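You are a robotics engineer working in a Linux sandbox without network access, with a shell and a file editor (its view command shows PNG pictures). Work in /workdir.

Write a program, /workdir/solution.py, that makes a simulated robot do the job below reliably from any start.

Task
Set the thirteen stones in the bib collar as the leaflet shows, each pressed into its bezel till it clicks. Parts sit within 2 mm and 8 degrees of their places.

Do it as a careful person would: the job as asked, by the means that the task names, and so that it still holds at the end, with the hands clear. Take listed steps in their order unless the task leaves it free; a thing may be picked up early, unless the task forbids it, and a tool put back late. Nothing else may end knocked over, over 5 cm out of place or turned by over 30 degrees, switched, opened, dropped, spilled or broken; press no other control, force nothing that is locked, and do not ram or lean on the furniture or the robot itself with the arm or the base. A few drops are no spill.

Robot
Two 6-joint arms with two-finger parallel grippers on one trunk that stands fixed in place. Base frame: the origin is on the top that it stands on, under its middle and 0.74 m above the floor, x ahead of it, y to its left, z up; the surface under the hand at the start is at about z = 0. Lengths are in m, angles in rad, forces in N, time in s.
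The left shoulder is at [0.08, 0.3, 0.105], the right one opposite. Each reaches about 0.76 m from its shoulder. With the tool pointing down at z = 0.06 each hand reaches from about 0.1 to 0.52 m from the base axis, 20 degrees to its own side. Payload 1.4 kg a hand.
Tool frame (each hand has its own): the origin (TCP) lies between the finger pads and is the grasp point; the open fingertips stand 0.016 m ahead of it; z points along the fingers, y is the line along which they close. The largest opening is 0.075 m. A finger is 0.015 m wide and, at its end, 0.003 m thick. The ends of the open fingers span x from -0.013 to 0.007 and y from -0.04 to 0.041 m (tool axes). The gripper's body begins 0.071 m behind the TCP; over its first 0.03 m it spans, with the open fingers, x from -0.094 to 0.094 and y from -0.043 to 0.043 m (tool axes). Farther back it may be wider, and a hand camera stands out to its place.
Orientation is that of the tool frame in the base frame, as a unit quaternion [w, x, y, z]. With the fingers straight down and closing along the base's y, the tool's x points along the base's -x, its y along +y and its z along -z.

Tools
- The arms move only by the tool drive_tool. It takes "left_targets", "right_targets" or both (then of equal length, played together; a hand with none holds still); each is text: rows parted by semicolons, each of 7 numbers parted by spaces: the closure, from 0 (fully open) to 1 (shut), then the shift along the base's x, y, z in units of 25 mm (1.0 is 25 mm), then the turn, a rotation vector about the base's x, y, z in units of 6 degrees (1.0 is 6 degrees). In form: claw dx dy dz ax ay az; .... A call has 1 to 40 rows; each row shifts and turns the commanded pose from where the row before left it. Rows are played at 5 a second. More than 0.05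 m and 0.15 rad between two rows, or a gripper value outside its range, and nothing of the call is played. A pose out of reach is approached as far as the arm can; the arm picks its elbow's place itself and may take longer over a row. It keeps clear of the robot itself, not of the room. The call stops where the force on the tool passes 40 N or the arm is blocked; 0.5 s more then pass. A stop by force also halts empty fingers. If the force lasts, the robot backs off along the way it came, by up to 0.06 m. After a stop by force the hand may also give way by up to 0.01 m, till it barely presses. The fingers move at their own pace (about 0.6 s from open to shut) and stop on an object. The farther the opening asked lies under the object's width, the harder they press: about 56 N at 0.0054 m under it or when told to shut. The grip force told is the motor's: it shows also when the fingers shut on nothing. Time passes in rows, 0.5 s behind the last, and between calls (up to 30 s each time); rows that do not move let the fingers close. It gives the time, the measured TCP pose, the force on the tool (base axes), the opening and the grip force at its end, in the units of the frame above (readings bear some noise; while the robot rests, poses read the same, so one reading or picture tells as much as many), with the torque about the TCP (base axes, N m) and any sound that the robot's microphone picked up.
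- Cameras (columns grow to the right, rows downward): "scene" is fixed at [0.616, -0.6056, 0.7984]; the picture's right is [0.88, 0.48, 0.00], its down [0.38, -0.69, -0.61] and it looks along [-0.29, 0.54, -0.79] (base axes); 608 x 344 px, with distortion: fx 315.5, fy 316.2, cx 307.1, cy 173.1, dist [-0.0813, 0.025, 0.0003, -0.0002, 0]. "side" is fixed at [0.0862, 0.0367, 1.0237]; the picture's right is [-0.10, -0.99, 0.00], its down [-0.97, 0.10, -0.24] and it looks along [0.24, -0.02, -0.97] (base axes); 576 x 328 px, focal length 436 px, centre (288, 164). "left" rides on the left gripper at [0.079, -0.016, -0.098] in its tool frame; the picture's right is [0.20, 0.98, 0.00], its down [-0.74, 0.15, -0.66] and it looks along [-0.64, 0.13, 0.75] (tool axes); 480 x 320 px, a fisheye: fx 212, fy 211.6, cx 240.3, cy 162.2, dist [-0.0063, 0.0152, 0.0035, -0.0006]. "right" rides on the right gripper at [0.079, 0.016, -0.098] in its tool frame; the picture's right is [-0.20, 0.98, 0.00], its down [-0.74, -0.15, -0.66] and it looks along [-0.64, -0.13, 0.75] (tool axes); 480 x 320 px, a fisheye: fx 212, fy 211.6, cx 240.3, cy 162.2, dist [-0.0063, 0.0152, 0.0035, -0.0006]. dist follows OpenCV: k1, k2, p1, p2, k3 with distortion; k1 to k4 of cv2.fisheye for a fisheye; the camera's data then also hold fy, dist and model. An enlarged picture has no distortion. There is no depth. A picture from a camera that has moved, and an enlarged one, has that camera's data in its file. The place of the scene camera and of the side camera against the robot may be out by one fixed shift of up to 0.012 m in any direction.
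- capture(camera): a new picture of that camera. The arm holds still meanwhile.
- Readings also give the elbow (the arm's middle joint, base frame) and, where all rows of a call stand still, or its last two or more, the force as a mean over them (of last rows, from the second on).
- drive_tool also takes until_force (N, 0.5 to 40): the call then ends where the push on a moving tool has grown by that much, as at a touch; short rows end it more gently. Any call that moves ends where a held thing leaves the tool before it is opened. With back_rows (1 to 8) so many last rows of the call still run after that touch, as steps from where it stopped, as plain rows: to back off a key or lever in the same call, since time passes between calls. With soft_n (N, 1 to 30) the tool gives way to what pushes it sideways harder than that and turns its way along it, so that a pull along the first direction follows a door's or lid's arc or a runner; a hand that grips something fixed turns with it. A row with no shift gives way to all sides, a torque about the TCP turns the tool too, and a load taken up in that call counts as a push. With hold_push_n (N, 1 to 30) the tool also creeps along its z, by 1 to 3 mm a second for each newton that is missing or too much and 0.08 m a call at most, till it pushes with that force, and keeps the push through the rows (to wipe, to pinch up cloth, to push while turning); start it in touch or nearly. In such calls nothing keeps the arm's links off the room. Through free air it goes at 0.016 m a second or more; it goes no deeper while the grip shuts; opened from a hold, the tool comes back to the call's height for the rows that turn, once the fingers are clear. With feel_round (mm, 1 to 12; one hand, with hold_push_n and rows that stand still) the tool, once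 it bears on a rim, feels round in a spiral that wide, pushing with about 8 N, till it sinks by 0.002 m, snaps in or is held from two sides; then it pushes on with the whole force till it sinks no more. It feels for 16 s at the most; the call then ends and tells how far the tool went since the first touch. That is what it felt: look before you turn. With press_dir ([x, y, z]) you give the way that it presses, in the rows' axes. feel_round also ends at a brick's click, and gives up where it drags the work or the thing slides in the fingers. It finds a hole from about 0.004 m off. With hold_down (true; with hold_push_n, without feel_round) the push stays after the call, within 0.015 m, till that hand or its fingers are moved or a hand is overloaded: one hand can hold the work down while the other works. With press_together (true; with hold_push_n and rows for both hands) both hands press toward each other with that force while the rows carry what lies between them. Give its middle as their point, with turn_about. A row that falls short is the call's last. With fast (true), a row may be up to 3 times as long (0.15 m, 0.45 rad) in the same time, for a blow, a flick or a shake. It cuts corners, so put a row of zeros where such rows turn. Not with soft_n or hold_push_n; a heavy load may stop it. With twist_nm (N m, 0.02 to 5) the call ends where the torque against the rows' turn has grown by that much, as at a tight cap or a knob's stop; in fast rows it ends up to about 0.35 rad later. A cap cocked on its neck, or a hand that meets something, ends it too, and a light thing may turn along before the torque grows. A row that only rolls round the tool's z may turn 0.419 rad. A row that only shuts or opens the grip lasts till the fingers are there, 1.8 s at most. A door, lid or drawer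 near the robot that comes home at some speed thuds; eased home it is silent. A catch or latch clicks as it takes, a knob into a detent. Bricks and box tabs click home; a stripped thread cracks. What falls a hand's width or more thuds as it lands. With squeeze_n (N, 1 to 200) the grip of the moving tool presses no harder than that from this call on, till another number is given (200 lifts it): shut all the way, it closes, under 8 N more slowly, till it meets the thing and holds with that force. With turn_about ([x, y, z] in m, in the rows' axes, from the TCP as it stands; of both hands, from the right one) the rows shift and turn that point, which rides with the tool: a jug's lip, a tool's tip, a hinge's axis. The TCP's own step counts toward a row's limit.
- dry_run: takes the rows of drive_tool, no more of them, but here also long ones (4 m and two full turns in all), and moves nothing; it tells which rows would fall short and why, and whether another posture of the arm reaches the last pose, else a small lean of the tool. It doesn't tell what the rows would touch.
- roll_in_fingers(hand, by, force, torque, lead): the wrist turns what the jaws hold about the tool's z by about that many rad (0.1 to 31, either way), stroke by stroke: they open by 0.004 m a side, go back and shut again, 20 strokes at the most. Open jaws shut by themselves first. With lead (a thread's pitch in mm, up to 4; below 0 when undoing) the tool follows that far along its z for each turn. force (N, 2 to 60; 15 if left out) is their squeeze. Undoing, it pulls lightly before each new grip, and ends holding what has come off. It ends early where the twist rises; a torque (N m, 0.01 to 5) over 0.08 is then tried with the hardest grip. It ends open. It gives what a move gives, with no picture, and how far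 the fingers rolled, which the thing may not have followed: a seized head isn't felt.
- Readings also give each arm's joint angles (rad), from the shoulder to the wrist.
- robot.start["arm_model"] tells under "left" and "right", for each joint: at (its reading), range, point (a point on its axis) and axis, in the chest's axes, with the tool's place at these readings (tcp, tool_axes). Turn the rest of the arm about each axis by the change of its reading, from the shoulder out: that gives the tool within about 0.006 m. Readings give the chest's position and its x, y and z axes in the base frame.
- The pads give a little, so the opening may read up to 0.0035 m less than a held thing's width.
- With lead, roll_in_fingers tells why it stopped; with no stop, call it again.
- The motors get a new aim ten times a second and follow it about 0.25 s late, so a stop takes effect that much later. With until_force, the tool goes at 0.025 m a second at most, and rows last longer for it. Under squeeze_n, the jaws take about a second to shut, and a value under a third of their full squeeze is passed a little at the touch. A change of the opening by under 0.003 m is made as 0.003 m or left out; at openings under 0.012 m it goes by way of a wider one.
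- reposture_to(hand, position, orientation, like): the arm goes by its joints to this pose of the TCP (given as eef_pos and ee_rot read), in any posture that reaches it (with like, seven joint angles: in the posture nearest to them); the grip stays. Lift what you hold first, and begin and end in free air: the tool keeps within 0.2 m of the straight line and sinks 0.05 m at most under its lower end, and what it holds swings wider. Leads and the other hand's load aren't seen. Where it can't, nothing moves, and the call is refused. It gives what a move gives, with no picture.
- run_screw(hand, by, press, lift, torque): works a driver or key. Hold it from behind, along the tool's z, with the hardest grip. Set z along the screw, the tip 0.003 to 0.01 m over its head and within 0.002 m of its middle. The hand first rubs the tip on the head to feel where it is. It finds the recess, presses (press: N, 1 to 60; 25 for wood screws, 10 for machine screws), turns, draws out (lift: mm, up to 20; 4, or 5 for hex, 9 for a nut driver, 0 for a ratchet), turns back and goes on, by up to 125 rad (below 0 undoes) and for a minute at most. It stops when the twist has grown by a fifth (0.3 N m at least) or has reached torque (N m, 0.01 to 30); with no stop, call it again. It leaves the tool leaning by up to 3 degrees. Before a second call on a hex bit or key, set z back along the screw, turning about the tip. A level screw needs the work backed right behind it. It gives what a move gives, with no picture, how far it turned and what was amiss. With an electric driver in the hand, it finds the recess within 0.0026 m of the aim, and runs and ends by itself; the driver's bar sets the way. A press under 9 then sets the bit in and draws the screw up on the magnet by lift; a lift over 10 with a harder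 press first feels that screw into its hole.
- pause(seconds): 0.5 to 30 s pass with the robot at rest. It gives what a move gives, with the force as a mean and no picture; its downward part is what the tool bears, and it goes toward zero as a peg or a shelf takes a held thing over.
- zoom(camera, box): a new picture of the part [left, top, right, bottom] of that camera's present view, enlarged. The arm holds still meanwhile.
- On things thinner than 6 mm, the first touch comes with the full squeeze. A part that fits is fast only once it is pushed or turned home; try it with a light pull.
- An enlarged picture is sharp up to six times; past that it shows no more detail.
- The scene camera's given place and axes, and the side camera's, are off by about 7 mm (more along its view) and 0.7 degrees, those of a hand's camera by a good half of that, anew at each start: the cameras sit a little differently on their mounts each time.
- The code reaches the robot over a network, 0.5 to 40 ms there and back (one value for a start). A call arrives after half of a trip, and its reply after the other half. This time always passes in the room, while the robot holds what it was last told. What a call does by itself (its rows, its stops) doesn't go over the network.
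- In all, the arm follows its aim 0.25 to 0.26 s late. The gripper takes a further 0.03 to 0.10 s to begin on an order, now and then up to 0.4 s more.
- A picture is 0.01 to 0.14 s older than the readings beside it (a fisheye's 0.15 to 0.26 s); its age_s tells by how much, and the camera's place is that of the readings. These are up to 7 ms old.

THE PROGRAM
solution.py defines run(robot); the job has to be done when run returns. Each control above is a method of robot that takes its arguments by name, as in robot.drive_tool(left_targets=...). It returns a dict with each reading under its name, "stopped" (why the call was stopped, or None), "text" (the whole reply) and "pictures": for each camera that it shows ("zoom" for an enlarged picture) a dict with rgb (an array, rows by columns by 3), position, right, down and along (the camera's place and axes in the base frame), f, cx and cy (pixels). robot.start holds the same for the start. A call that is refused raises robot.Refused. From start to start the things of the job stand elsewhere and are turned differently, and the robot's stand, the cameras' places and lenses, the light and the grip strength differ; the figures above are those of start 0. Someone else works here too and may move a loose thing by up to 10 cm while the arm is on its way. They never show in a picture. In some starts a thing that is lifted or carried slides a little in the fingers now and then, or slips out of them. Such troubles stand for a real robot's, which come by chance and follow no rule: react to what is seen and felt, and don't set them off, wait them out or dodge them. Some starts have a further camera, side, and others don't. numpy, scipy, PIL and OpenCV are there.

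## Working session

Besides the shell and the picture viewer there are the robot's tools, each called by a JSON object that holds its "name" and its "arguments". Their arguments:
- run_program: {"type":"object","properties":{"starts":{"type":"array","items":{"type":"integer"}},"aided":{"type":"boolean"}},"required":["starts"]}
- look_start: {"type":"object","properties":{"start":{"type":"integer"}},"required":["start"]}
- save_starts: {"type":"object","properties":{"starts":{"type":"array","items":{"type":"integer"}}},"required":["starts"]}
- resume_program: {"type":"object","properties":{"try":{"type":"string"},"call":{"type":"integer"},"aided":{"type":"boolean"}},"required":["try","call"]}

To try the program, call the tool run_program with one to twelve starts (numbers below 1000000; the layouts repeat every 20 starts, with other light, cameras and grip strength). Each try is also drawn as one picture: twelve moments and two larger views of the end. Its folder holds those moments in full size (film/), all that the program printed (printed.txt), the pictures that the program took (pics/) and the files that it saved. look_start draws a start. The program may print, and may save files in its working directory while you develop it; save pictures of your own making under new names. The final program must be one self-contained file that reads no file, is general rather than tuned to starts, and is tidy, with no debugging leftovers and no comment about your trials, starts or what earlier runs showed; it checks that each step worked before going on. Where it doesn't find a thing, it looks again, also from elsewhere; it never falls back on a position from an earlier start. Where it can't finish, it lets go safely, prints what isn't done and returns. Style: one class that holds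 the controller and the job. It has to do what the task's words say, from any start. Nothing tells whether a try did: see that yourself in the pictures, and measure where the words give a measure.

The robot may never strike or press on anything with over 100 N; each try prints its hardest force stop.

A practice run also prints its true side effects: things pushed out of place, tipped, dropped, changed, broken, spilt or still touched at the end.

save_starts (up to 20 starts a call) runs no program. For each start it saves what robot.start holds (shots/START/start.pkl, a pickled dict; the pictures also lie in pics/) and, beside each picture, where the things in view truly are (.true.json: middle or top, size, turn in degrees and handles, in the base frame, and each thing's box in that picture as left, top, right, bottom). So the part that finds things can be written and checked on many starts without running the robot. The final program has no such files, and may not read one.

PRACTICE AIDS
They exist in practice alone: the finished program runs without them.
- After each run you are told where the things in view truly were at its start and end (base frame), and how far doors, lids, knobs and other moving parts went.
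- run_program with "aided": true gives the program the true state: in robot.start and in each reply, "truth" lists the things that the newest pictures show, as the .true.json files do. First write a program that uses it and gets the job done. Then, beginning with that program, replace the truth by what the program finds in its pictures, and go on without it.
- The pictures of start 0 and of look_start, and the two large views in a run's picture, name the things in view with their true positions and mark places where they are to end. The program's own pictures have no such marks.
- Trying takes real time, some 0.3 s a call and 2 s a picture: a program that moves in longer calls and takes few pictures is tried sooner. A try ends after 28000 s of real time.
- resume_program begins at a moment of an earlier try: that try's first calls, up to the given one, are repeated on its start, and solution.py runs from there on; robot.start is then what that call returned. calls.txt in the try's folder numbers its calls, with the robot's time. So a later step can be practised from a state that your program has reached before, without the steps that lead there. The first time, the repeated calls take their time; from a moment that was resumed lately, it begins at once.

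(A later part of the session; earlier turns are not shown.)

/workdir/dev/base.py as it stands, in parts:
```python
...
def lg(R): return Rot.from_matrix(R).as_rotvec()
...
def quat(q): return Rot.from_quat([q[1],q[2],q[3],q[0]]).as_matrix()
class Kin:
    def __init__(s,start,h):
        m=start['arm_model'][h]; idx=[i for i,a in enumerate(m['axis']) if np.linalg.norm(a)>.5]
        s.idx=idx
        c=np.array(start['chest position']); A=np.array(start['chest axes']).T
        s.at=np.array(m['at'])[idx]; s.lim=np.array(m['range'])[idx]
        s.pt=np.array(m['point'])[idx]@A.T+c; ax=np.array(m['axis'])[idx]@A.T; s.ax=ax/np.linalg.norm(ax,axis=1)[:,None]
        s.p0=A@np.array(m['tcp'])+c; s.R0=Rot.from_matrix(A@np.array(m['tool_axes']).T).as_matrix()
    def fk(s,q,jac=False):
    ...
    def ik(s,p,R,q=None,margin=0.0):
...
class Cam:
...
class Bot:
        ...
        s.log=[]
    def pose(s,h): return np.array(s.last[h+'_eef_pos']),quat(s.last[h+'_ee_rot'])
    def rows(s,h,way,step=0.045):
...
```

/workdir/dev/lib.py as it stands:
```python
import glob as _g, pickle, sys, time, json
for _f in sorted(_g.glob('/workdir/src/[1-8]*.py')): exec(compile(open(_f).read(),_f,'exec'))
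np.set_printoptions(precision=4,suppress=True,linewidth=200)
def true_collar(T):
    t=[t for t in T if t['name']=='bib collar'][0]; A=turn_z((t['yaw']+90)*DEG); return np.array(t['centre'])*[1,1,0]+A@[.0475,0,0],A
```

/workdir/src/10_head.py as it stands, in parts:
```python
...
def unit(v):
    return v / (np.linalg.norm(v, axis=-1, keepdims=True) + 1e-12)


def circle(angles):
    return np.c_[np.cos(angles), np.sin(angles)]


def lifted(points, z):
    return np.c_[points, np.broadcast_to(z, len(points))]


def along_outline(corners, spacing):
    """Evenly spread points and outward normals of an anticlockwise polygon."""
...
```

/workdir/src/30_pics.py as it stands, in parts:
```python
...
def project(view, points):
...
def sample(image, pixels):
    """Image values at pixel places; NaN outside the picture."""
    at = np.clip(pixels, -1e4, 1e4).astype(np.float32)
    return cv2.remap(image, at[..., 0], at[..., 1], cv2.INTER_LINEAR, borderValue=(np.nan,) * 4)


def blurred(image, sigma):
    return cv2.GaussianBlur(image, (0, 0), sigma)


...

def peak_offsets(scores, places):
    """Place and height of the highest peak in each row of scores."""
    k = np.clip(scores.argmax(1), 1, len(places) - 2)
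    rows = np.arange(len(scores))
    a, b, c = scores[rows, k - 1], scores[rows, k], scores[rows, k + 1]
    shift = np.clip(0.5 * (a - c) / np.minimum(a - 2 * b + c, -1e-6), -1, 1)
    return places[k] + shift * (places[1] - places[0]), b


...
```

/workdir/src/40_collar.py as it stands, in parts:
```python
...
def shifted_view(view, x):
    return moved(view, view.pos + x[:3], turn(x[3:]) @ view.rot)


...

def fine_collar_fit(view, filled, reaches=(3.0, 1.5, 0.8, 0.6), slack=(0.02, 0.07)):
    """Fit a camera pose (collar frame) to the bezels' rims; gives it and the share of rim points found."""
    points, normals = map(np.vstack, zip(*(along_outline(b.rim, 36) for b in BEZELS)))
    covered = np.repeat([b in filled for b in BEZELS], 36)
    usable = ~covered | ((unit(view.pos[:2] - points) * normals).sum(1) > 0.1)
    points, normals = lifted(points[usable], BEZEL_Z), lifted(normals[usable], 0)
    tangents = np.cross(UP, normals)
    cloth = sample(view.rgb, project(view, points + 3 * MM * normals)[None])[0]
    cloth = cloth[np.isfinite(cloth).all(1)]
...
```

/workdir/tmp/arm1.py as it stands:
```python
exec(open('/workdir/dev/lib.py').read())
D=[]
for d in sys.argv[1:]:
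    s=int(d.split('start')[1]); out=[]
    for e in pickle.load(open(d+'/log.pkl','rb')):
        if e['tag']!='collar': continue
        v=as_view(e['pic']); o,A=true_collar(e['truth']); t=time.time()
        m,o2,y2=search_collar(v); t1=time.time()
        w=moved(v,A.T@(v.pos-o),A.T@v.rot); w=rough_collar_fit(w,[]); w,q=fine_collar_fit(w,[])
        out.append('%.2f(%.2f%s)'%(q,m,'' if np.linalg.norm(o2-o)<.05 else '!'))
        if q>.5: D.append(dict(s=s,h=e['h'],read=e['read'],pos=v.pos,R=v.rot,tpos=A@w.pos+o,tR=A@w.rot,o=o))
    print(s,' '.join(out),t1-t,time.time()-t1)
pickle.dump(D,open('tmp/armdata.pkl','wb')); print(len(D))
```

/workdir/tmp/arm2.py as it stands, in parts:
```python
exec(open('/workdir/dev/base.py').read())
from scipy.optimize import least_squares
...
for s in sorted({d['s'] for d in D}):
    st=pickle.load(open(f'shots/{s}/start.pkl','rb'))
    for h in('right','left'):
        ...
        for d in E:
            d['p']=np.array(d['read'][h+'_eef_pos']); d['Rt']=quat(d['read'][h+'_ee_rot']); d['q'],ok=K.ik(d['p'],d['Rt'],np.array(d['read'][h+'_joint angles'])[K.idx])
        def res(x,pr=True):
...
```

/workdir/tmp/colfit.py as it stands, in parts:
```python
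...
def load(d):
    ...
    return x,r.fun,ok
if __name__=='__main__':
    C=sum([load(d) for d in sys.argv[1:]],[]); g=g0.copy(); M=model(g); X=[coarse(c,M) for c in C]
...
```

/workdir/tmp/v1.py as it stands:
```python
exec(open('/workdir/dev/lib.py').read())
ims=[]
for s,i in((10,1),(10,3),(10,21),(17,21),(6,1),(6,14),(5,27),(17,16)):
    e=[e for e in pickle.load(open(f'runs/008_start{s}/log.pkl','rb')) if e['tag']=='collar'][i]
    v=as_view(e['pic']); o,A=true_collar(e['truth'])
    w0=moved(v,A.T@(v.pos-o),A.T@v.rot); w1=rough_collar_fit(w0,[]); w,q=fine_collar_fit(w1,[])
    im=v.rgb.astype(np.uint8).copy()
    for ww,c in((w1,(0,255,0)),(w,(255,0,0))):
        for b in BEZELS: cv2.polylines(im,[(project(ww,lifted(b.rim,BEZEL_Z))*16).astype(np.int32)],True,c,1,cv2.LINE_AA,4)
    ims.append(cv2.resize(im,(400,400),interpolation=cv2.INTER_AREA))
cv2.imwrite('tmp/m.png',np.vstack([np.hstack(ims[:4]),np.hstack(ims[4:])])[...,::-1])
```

```bash
cd /workdir && cat > tmp/dyn.py <<'EOF'
exec(open('/workdir/dev/base.py').read())
def plot(panels,fn,W=300,cols=6):
    ims=[]
    for title,x,y in panels:
        im=np.full((W,W,3),255,np.uint8); x=np.array(x);y=np.array(y)
        a,b=np.percentile(x,[0,100]); c,d=np.percentile(y,[0,100])
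        f=lambda u,v:(int(10+(u-a)/(b-a+1e-9)*(W-20)),int(W-10-(v-c)/(d-c+1e-9)*(W-40)))
        cv2.line(im,f(a,0),f(b,0),(200,200,200)); cv2.line(im,f(0,c),f(0,d),(200,200,200))
        for u,v in zip(x,y): cv2.circle(im,f(u,v),1,(200,0,0),-1)
        cv2.putText(im,'%s x%.2f..%.2f y%.2f..%.2f'%(title,a,b,c,d),(2,12),0,.36,(0,0,0)); ims.append(im)
    while len(ims)%cols: ims.append(ims[0]*0)
    cv2.imwrite(fn,np.vstack([np.hstack(ims[i:i+cols]) for i in range(0,len(ims),cols)]))
rows=[]
for s in (1,9,12):
    L,am=pickle.load(open(f'runs/011_start{s}/dyn.pkl','rb')); st=pickle.load(open(f'shots/{s}/start.pkl','rb')); st['arm_model']=am
    for h in('left','right'):
        K=Kin(st,h); prev=None
        for i,e in enumerate(L):
            r=e['read']; q0=np.array(r[h+'_joint angles'])[K.idx]
            q=K.ik(np.array(r[h+'_eef_pos']),quat(r[h+'_ee_rot']),q0)[0]; qc=K.ik(*e['cmd'][h],q)[0]
            J=K.fk(q,True)[2]; tau=J.T@np.r_[r[h+'_force'],r[h+'_moment']]
            if prev is not None: rows.append(dict(s=s,h=h,i=i,q=q,qc=qc,q0=q0,pq=prev[0],pqc=prev[1],tau=tau,still=e['still'],J=J))
            prev=(q,qc)
if __name__=='__main__':
    G=lambda k:np.degrees(np.array([r[k] for r in rows])); q,qc,pq,pqc=G('q'),G('qc'),G('pq'),G('pqc'); tau=np.array([r['tau'] for r in rows])
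    print('ik vs joint readings',(q-G('q0')).mean(0),(q-G('q0')).std(0))
    P=[('j%d lag vs want'%j,np.clip(qc-pq,-3,3)[:,j],(qc-q)[:,j]) for j in range(6)]+[('j%d tau vs lag'%j,(qc-q)[:,j],tau[:,j]) for j in range(6)]
    plot(P,'tmp/m.png',W=330,cols=4)
EOF
python tmp/dyn.py
```

```text
ik vs joint readings [-0.0023 -0.005   0.0176 -0.0143 -0.0075 -0.0075] [0.0522 0.0653 0.077  0.0704 0.0599 0.0683]
```

View /workdir/tmp/m.png

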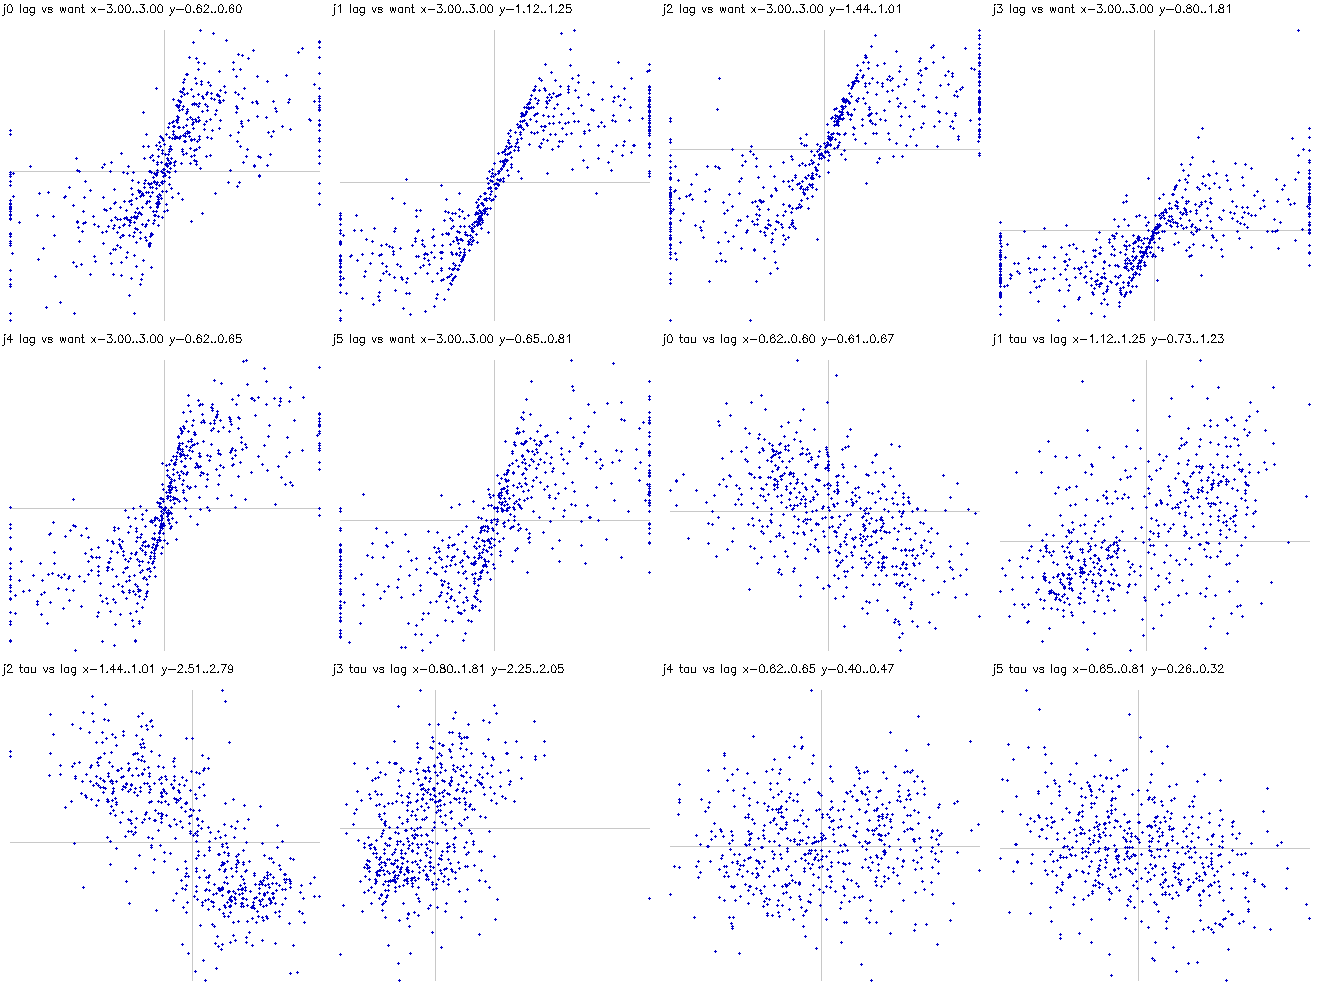

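```bash
cd /workdir && cat > tmp/dyn2.py <<'EOF'
__name__='x'
exec(open('/workdir/tmp/dyn.py').read())
np.set_printoptions(precision=2)
for r in [r for r in rows if r['s']==1 and r['h']=='left'][11:48]:
    d=np.degrees
    print(r['i'],r['still'],'dcmd',d(r['qc']-r['pqc']),'dq',d(r['q']-r['pq']),'lag',d(r['qc']-r['q']))
S=[r for r in rows if r['i']%12==1]
print(np.array([r['J']@(r['q']-r['pq']) for r in S]).std(0)*1000)
EOF
python tmp/dyn2.py
```

```text
12 2 dcmd [23.75  6.41 -8.73 -7.29  1.66  5.67] dq [23.32  5.46 -8.1  -7.01  0.71  5.15] lag [-0.14  0.67 -0.39 -0.43  0.34 -0.11]
13 0 dcmd [ 0.  0. -0.  0.  0.  0.] dq [-0.01  0.02 -0.02  0.   -0.   -0.01] lag [-0.13  0.64 -0.37 -0.43  0.34 -0.1 ]
14 0 dcmd [ 0.37  0.13 -0.6   1.29  1.23 -0.78] dq [-0.04  0.22 -0.29  0.65  0.92 -0.8 ] lag [ 0.28  0.56 -0.67  0.22  0.65 -0.08]
15 2 dcmd [-0.65 -0.04  0.32 -1.1  -1.35  0.73] dq [-0.1   0.15 -0.11 -0.78 -0.34  0.74] lag [-0.28  0.36 -0.24 -0.1  -0.36 -0.09]
16 0 dcmd [-0.64  0.14 -0.82  0.41  0.64 -0.94] dq [-0.72  0.11 -0.42  0.22  0.13 -0.84] lag [-0.2   0.39 -0.64  0.09  0.15 -0.2 ]
17 2 dcmd [ 0.92 -0.69  1.5  -0.69 -0.52  0.83] dq [ 0.4  -0.01  0.57 -0.47 -0.17  0.53] lag [ 0.32 -0.29  0.29 -0.13 -0.2   0.11]
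18 0 dcmd [-0.57  0.96  0.27  0.   -1.42 -0.43] dq [-0.32  0.36  0.43 -0.13 -1.5  -0.33] lag [ 0.07  0.31  0.13  0.   -0.12  0.02]
19 2 dcmd [ 1.71  1.4  -2.73  1.95  1.54  0.81] dq [ 1.49  1.53 -2.23  1.82  1.02  0.38] lag [ 0.29  0.18 -0.38  0.14  0.4   0.45]
20 0 dcmd [-1.41 -2.07  2.53 -2.48 -0.49 -0.27] dq [-0.96 -1.22  1.72 -1.88 -0.11  0.21] lag [-0.16 -0.67  0.44 -0.45  0.02 -0.03]
21 2 dcmd [ 0.04  0.08 -0.43  0.82  0.06 -0.54] dq [ 0.02 -0.3   0.04  0.04 -0.   -0.45] lag [-0.14 -0.3  -0.03  0.33  0.09 -0.11]
22 0 dcmd [ 0.25 -0.3   0.1  -0.43  0.18  0.35] dq [ 0.07 -0.05  0.03  0.02  0.01  0.07] lag [ 0.03 -0.54  0.04 -0.12  0.26  0.17]
23 2 dcmd [0.16 0.36 0.02 0.07 0.33 0.28] dq [ 0.15  0.05 -0.03  0.03  0.49  0.36] lag [ 0.04 -0.24  0.09 -0.08  0.1   0.08]
24 2 dcmd [-17.94  10.84 -11.94   9.2    0.26  15.65] dq [-17.44   9.85 -11.04   8.72   0.27  15.6 ] lag [-0.46  0.76 -0.81  0.4   0.08  0.13]
25 0 dcmd [0. 0. 0. 0. 0. 0.] dq [0. 0. 0. 0. 0. 0.] lag [-0.46  0.76 -0.81  0.4   0.08  0.13]
26 0 dcmd [ 0.23  0.23 -0.22  0.26 -0.05  0.03] dq [-0.06  0.37 -0.32  0.39 -0.16  0.17] lag [-0.17  0.62 -0.71  0.27  0.19 -0.01]
27 2 dcmd [-0.69  0.33 -0.6   0.12 -0.6  -0.93] dq [-0.54  0.39 -0.67  0.16 -0.1  -0.54] lag [-0.32  0.55 -0.63  0.23 -0.31 -0.41]
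28 0 dcmd [ 1.09  1.96 -2.79  2.82  2.34  1.46] dq [ 0.56  1.83 -2.92  2.76  1.67  0.92] lag [ 0.2   0.68 -0.5   0.29  0.36  0.13]
29 2 dcmd [-0.59 -2.47  3.94 -3.2  -1.57 -0.04] dq [-0.16 -1.01  2.78 -2.41 -0.62  0.19] lag [-0.23 -0.79  0.66 -0.5  -0.58 -0.1 ]
30 0 dcmd [-1.54  0.87  3.28 -5.25  0.71  0.85] dq [-1.39  0.1   3.36 -5.52  0.21  0.45] lag [-0.38 -0.02  0.58 -0.23 -0.08  0.3 ]
31 2 dcmd [ 0.99 -1.68  0.25  4.18 -2.73 -0.11] dq [ 0.33 -0.92  0.34  3.67 -2.5   0.19] lag [ 0.28 -0.78  0.49  0.28 -0.31 -0.01]
32 0 dcmd [ 0.77 -0.05 -3.07  0.8   2.55  0.07] dq [ 0.74 -0.08 -2.28  0.81  1.77 -0.17] lag [ 0.32 -0.75 -0.3   0.26  0.47  0.23]
33 2 dcmd [-0.39  0.52 -0.38 -0.1  -1.45 -1.  ] dq [-0.03 -0.04 -0.2  -0.17 -0.65 -0.37] lag [-0.05 -0.19 -0.48  0.33 -0.34 -0.4 ]
34 0 dcmd [ 0.62  1.06 -1.82  2.38  1.29  0.11] dq [ 0.29  0.59 -1.95  2.46  0.58 -0.16] lag [ 0.29  0.29 -0.35  0.25  0.37 -0.13]
35 2 dcmd [-0.85  0.74  0.43 -1.47 -0.6  -1.04] dq [-0.32  0.49  0.1  -0.94 -0.07 -0.91] lag [-0.24  0.54 -0.02 -0.28 -0.16 -0.27]
36 2 dcmd [ -6.07   9.77 -15.43  -2.69  -6.88 -55.34] dq [ -6.17   9.78 -15.21  -2.83  -6.54 -55.66] lag [-0.15  0.53 -0.24 -0.14 -0.49  0.05]
37 0 dcmd [-0.  0. -0.  0. -0.  0.] dq [ 0.    0.02 -0.03  0.01  0.    0.  ] lag [-0.15  0.5  -0.21 -0.15 -0.49  0.05]
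38 0 dcmd [-0.49 -1.85  1.59 -0.02  0.42 -0.73] dq [-0.52 -0.29  0.55  0.14 -0.01 -0.33] lag [-0.12 -1.05  0.83 -0.31 -0.06 -0.36]
39 2 dcmd [ 1.03  0.89  0.7  -1.89 -0.47  0.8 ] dq [ 0.57 -0.04  0.98 -1.76 -0.19  0.27] lag [ 0.33 -0.13  0.56 -0.44 -0.34  0.17]
40 0 dcmd [-0.49  0.96 -2.44  2.23  0.39 -0.18] dq [-0.15  0.27 -1.36  1.57  0.08 -0.07] lag [-0.01  0.56 -0.52  0.22 -0.03  0.06]
41 2 dcmd [-0.32  0.46  0.12 -0.49 -0.04 -0.96] dq [-0.24  0.67 -0.43  0.07 -0.05 -0.58] lag [-0.09  0.35  0.03 -0.35 -0.03 -0.32]
42 0 dcmd [ 0.57 -0.16 -0.66  0.83 -0.07  0.91] dq [ 0.33 -0.07 -0.29  0.32  0.04  0.33] lag [ 0.15  0.25 -0.34  0.17 -0.14  0.26]
43 2 dcmd [-0.96 -1.88  7.6  -5.81 -1.1   1.55] dq [-0.81 -0.55  6.55 -5.08 -0.91  1.34] lag [-0.   -1.08  0.72 -0.57 -0.33  0.47]
44 0 dcmd [ 0.84  1.84 -7.03  5.17  0.73 -1.87] dq [ 0.46  0.21 -6.58  4.92  0.4  -0.93] lag [ 0.37  0.55  0.26 -0.31  0.   -0.47]
45 2 dcmd [ 0.6  -0.39  1.58 -2.31  1.    1.01] dq [ 0.74 -0.01  1.17 -2.24  0.6   0.25] lag [ 0.24  0.17  0.67 -0.38  0.4   0.29]
46 0 dcmd [-1.1  -1.   -0.2  -0.08  0.35 -0.69] dq [-0.66 -0.02 -0.01 -0.16  0.46 -0.18] lag [-0.2  -0.8   0.48 -0.3   0.3  -0.22]
47 2 dcmd [-0.28  0.71  0.16  1.05 -1.25 -0.72] dq [-0.22  0.12 -0.08  0.88 -0.54 -0.71] lag [-0.26 -0.21  0.72 -0.13 -0.41 -0.23]
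48 2 dcmd [-10.06 -28.62  34.66   1.6    7.04  84.44] dq [ -9.72 -28.18  34.74   1.3    6.42  84.48] lag [-0.6  -0.65  0.64  0.17  0.2  -0.26]
[0.05 0.06 0.04 0.   0.   0.46]
```

```bash
cd /workdir && cat > tmp/t1.py <<'EOF'
exec(open('/workdir/dev/base.py').read())
for d in('008_start10','009_start5'):
  L=pickle.load(open(f'runs/{d}/log.pkl','rb'))
  for h in('left','right'):
    M=[]
    for e in L:
        if e['h']!=h: continue
        p=np.array(e['read'][h+'_eef_pos']); R=quat(e['read'][h+'_ee_rot']); c=Cam(e['pic'])
        M.append(np.r_[(c.pos-p)@R*1000,np.degrees(lg(R.T@c.R))])
    M=np.array(M); print(d,h,len(M),M.mean(0),M.std(0))
print({k:v for k,v in L[0]['pic'].items() if k!='rgb'})
EOF
python tmp/t1.py
```

```text
008_start10 left 22 [ 79.6044 -16.8479 -98.322  -34.3985 -27.8796  74.6755] [0.5996 0.9269 0.2569 0.093  0.0411 0.0435]
008_start10 right 22 [ 78.8868  16.6449 -98.2348 -29.5761 -36.2288  96.7594] [0.3718 0.3395 0.1698 0.0702 0.0617 0.0559]
009_start5 left 22 [ 79.8866 -16.3881 -98.1414 -34.3708 -27.9502  74.677 ] [0.1831 0.3975 0.199  0.0576 0.042  0.0481]
009_start5 right 22 [ 79.1267  16.6235 -98.1663 -29.5127 -36.2498  96.8017] [0.1917 0.2085 0.1448 0.0503 0.0584 0.0581]
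{'position': array([0.3011, 0.2015, 0.1496]), 'right': array([0.1304, 0.9914, 0.0006]), 'down': array([ 0.7512, -0.0993,  0.6525]), 'along': array([ 0.647 , -0.0846, -0.7578]), 'f': 856.8, 'cx': 248.1, 'cy': 391.3, 'age_s': 0.184}
```

```bash
cd /workdir && cat > tmp/t1.py <<'EOF'
exec(open('/workdir/dev/base.py').read())
np.set_printoptions(precision=2)
L=pickle.load(open(f'runs/008_start10/log.pkl','rb'))
for e in L:
    h='left'
    if e['h']!=h: continue
    p=np.array(e['read'][h+'_eef_pos']); R=quat(e['read'][h+'_ee_rot']); c=Cam(e['pic'])
    m=(c.pos-p)@R*1000; print(e['tag'],p,m,R@(m-[79.2,-16.4,-98.2]),np.degrees(lg(R.T@c.R)),e['read']['chest position'],np.array(e['read']['chest axes'])[2]*1000)
EOF
python tmp/t1.py
```

```text
fingers [0.33 0.28 0.1 ] [ 80.05 -15.85 -98.1 ] [-0.85  0.55 -0.09] [-34.46 -27.94  74.59] [0.0001, -0.0001, 0.1049] [   0.    0. 1000.]
fingers [0.33 0.28 0.1 ] [ 79.93 -15.41 -98.53] [-0.72  0.99  0.34] [-34.32 -27.89  74.62] [0.0001, -0.0001, 0.1049] [   0.    0. 1000.]
fingers [0.33 0.28 0.1 ] [ 80.01 -15.54 -98.33] [-0.81  0.86  0.14] [-34.3  -27.9   74.68] [0.0001, -0.0001, 0.1049] [   0.    0. 1000.]
collar [0.38 0.03 0.08] [ 79.38 -17.55 -98.37] [-1.16 -0.1   0.14] [-34.33 -27.85  74.67] [0.0001, -0.0001, 0.1049] [   0.    0. 1000.]
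collar [ 0.17 -0.07  0.09] [ 79.89 -17.55 -98.46] [-1.31  0.32  0.25] [-34.34 -27.85  74.69] [0.0001, -0.0001, 0.1049] [   0.    0. 1000.]
collar [ 0.27 -0.1   0.09] [ 80.07 -15.7  -98.51] [-0.93  0.69  0.05] [-34.55 -27.92  74.66] [0.0001, -0.0001, 0.1049] [   0.    0. 1000.]
collar [ 0.27 -0.1   0.09] [ 80.23 -15.81 -98.43] [-1.06  0.58 -0.06] [-34.55 -27.91  74.7 ] [0.0001, -0.0001, 0.1049] [   0.    0. 1000.]
collar [ 0.27 -0.1   0.09] [ 80.1  -15.86 -98.73] [-1.02  0.53  0.25] [-34.54 -27.91  74.65] [0.0001, -0.0001, 0.1049] [   0.    0. 1000.]
collar [ 0.27 -0.1   0.08] [ 80.02 -16.17 -98.35] [-0.83  0.22 -0.07] [-34.51 -27.89  74.67] [0.0001, -0.0001, 0.1049] [   0.    0. 1000.]
collar [0.32 0.01 0.07] [ 80.18 -16.43 -98.77] [-1.02  0.37  0.32] [-34.53 -27.91  74.66] [0.0001, -0.0001, 0.1049] [   0.    0. 1000.]
collar [ 0.19 -0.02  0.08] [ 78.75 -17.71 -98.24] [-1.35 -0.3   0.08] [-34.32 -27.79  74.67] [0.0001, -0.0001, 0.1049] [   0.    0. 1000.]
collar [0.42 0.07 0.09] [ 79.57 -17.28 -98.54] [-0.99  0.15  0.14] [-34.35 -27.87  74.64] [0.0001, -0.0001, 0.1049] [   0.    0. 1000.]
collar [0.3  0.01 0.08] [ 80.04 -15.8  -97.97] [-0.72  0.75 -0.18] [-34.43 -27.93  74.73] [0.0001, -0.0001, 0.1049] [   0.    0. 1000.]
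collar [ 0.32 -0.08  0.08] [ 79.79 -17.42 -98.21] [-1.18  0.05 -0.06] [-34.33 -27.8   74.67] [0.0001, -0.0001, 0.1049] [   0.    0. 1000.]
collar [0.38 0.05 0.08] [ 79.1 -18.  -98.3] [-1.6   0.02  0.16] [-34.47 -27.84  74.75] [0.0001, -0.0001, 0.1049] [   0.    0. 1000.]
collar [0.29 0.11 0.09] [ 80.01 -16.46 -98.57] [-0.77  0.39  0.25] [-34.32 -27.83  74.77] [0.0001, -0.0001, 0.1049] [   0.    0. 1000.]
collar [0.19 0.09 0.07] [ 78.57 -17.78 -97.83] [-1.56 -0.02 -0.12] [-34.31 -27.89  74.59] [0.0001, -0.0001, 0.1049] [   0.    0. 1000.]
collar [0.34 0.06 0.08] [ 79.88 -17.23 -98.55] [-1.12  0.09  0.14] [-34.42 -27.84  74.7 ] [0.0001, -0.0001, 0.1049] [   0.    0. 1000.]
collar [ 0.21 -0.06  0.08] [ 79.95 -17.03 -98.23] [-0.96  0.13 -0.16] [-34.45 -27.89  74.74] [0.0001, -0.0001, 0.1049] [   0.    0. 1000.]
collar [0.22 0.   0.07] [ 78.93 -17.85 -98.25] [-1.47 -0.06  0.11] [-34.34 -27.9   74.66] [0.0001, -0.0001, 0.1049] [   0.    0. 1000.]
collar [ 0.44 -0.01  0.07] [ 78.63 -18.24 -97.8 ] [-1.95 -0.16 -0.12] [-34.24 -27.86  74.67] [0.0001, -0.0001, 0.1049] [   0.    0. 1000.]
collar [ 0.3  -0.01  0.07] [ 78.22 -17.98 -98.02] [-1.87  0.02 -0.1 ] [-34.37 -27.92  74.67] [0.0001, -0.0001, 0.1049] [   0.    0. 1000.]
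```

```bash
cd /workdir && python - <<'EOF'
s=open('src/40_collar.py').read()
s=s[:s.index('def fine_collar_fit')]
s+='''def image_normals(view, points, normals):
    """Pixel places of points on a level outline, and the unit directions across it, outward."""
    pixels = project(view, points)
    ways = unit(project(view, points + 0.1 * MM * np.cross(UP, normals)) - pixels)
    across = np.c_[-ways[:, 1], ways[:, 0]]
    return pixels, across * np.sign(((project(view, points + 0.1 * MM * normals) - pixels) * across).sum(1))[:, None]


def fine_collar_fit(view, filled, hidden=(), reaches=(3.0, 1.5, 0.8, 0.5), slack=(0.02, 0.07)):
    """Fit a camera pose (collar frame) to the bezels' rims; gives it and the share of rim points found."""
    points, normals = map(np.vstack, zip(*(along_outline(b.rim, 36) for b in BEZELS)))
    facing = (unit(view.pos[:2] - points) * normals).sum(1)
    usable = ~np.repeat([b in filled for b in BEZELS], 36) | (facing > 0.1)
    points, normals = lifted(points[usable], BEZEL_Z), lifted(normals[usable], 0)
    rgb = without(blurred(view.rgb, 0.7), hidden)
    cloth = sample(rgb, project(view, points + 3 * MM * normals)[None])[0]
    cloth = cloth[np.isfinite(cloth).all(1)]
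    if len(cloth) < 40:
        return view, 0.0
    ratio = np.percentile(cloth[:, :2].mean(1) / (cloth[:, 2] + 1), 35)
    gold = rgb[..., :2].mean(2) - ratio * rgb[..., 2]
    x = np.zeros(6)
    for reach in reaches:
        now = shifted_view(view, x)
        pixels, across = image_normals(now, points, normals)
        per_mm = np.linalg.norm(project(now, points + MM * now.rot[:, 0]) - pixels, axis=1)
        step = np.maximum(0.1 * per_mm, 0.5)
        span = int(np.clip(reach * np.median(per_mm / step), 3, 30))
        places = np.arange(-span - 3, span + 10)
        profile = sample(gold, pixels[:, None] + (across * step[:, None])[:, None] * places[:, None])
        inside = np.isfinite(profile).all(1)
        profile = np.nan_to_num(profile)
        drop = np.maximum(profile[:, 1:-11] - profile[:, 5:-7], 0)
        beyond = np.maximum(profile[:, 8:-4], profile[:, 12:]).clip(0)
        score = drop / (drop + 30) - 0.8 * beyond / (beyond + 30)
        best = score.argmax(1)
        around = np.abs(np.arange(2 * span + 1) - best[:, None]) <= 2
        offsets, _ = peak_offsets(drop + 1e-3 * around - 1e3 * ~around, places[3:-9], drop)
        good = inside & (score.max(1) > 0.15)
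        if good.sum() < 30:
            return view, 0.0
        targets = pixels + across * (offsets * step)[:, None]

        def misfit(y):
            gap = ((project(shifted_view(view, y), points[good]) - targets[good]) * across[good]).sum(1)
            return np.r_[gap / (1.5 * reach * step[good]), y[:3] / slack[0], y[3:] / slack[1]]
        result = least_squares(misfit, x, loss="cauchy", x_scale=0.02, max_nfev=12)
        x = result.x
    return shifted_view(view, x), (np.abs(result.fun[:-6]) < 2.5).sum() / max(inside.sum(), 80)
'''
open('src/40_collar.py','w').write(s)
s=open('src/30_pics.py').read()
s=s.replace('''def peak_offsets(scores, places):
    """Place and height of the highest peak in each row of scores."""
    k = np.clip(scores.argmax(1), 1, len(places) - 2)
    rows = np.arange(len(scores))
    a, b, c = scores[rows, k - 1], scores[rows, k], scores[rows, k + 1]''','''def without(image, outlines):
    """The image with NaN over the convex hull of each set of pixels."""
    mask = np.zeros(image.shape[:2], np.uint8)
    for pixels in outlines:
        cv2.fillConvexPoly(mask, cv2.convexHull(np.clip(pixels, -1e4, 1e4).astype(np.int32)), 1)
    image = image.copy()
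    image[mask > 0] = np.nan
    return image


def peak_offsets(scores, places, heights):
    """Where in each row the score is best, refined on the heights, and the height there."""
    k = np.clip(scores.argmax(1), 1, len(places) - 2)
    rows = np.arange(len(scores))
    a, b, c = heights[rows, k - 1], heights[rows, k], heights[rows, k + 1]''')
open('src/30_pics.py','w').write(s)
EOF
python tmp/arm1.py runs/008_*; python tmp/v1.py
```

```text
10 0.67(0.42) 0.69(0.68) 0.57(0.55) 0.57(0.55) 0.57(0.52) 0.57(0.49) 0.53(0.53) 0.62(0.47) 0.90(0.59) 0.85(0.65) 0.73(0.56) 0.85(0.50) 0.83(0.43) 0.91(0.56) 0.62(0.64) 0.67(0.52) 0.66(0.50!) 0.72(0.49) 0.36(0.34) 0.94(0.67) 0.78(0.61) 0.24(0.43!) 0.26(0.43!) 0.28(0.40) 0.27(0.39!) 0.82(0.58) 0.94(0.62) 0.91(0.55) 0.69(0.61) 0.69(0.61) 0.83(0.52) 0.90(0.55) 0.76(0.33!) 0.90(0.54) 0.77(0.54) 0.94(0.50) 0.86(0.53) 0.89(0.65) 0.1502702236175537 0.035798072814941406
17 0.77(0.53) 0.91(0.68) 0.93(0.59) 0.94(0.58) 0.92(0.58) 0.92(0.57) 0.94(0.67) 0.86(0.58) 0.80(0.41) 0.92(0.55) 0.80(0.66) 0.80(0.44!) 0.91(0.62) 0.68(0.68) 0.81(0.36!) 0.56(0.56) 0.74(0.46) 0.58(0.52) 0.82(0.60) 0.77(0.35) 0.26(0.41!) 0.23(0.47!) 0.71(0.47!) 0.24(0.44!) 0.24(0.38!) 0.54(0.31!) 0.91(0.40!) 0.86(0.49!) 0.18(0.27) 0.09(0.32!) 0.94(0.51) 0.94(0.40) 0.82(0.50) 0.88(0.42) 0.94(0.53) 0.91(0.34) 0.91(0.41) 0.83(0.43) 0.16556787490844727 0.038628578186035156
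5 0.95(0.68) 0.79(0.58) 0.69(0.64) 0.71(0.66) 0.71(0.63) 0.72(0.62) 0.81(0.67) 0.82(0.68) 0.71(0.68) 0.87(0.67) 0.88(0.46) 0.81(0.65) 0.95(0.67) 0.61(0.56) 0.86(0.60!) 0.72(0.68) 0.71(0.63) 0.87(0.62) 0.83(0.63) 0.93(0.61) 0.32(0.47) 0.70(0.47) 0.69(0.48) 0.70(0.49) 0.68(0.48) 0.84(0.49) 0.87(0.69) 0.11(0.31!) 0.92(0.50) 0.82(0.60) 0.83(0.41) 0.90(0.50) 0.80(0.64) 0.86(0.50) 0.85(0.66) 0.88(0.71) 0.29(0.40!) 0.06(0.37!) 0.15870022773742676 0.03909802436828613
6 0.77(0.52) 0.70(0.70) 0.90(0.54) 0.91(0.55) 0.91(0.55) 0.92(0.56) 0.76(0.63) 0.77(0.72) 0.80(0.65) 0.94(0.64) 0.81(0.71) 0.65(0.65) 0.67(0.61) 0.55(0.57) 0.53(0.53) 0.84(0.63) 0.89(0.67) 0.76(0.71) 0.55(0.37) 0.94(0.39) 0.86(0.45) 0.22(0.32!) 0.36(0.31!) 0.22(0.32!) 0.22(0.32!) 0.71(0.56) 0.92(0.38) 0.95(0.48) 0.64(0.53) 0.93(0.44!) 0.88(0.62) 0.72(0.45) 0.93(0.60) 0.65(0.51) 0.74(0.61) 0.78(0.33!) 0.74(0.61) 0.68(0.46!) 0.16102147102355957 0.04419136047363281
133
```

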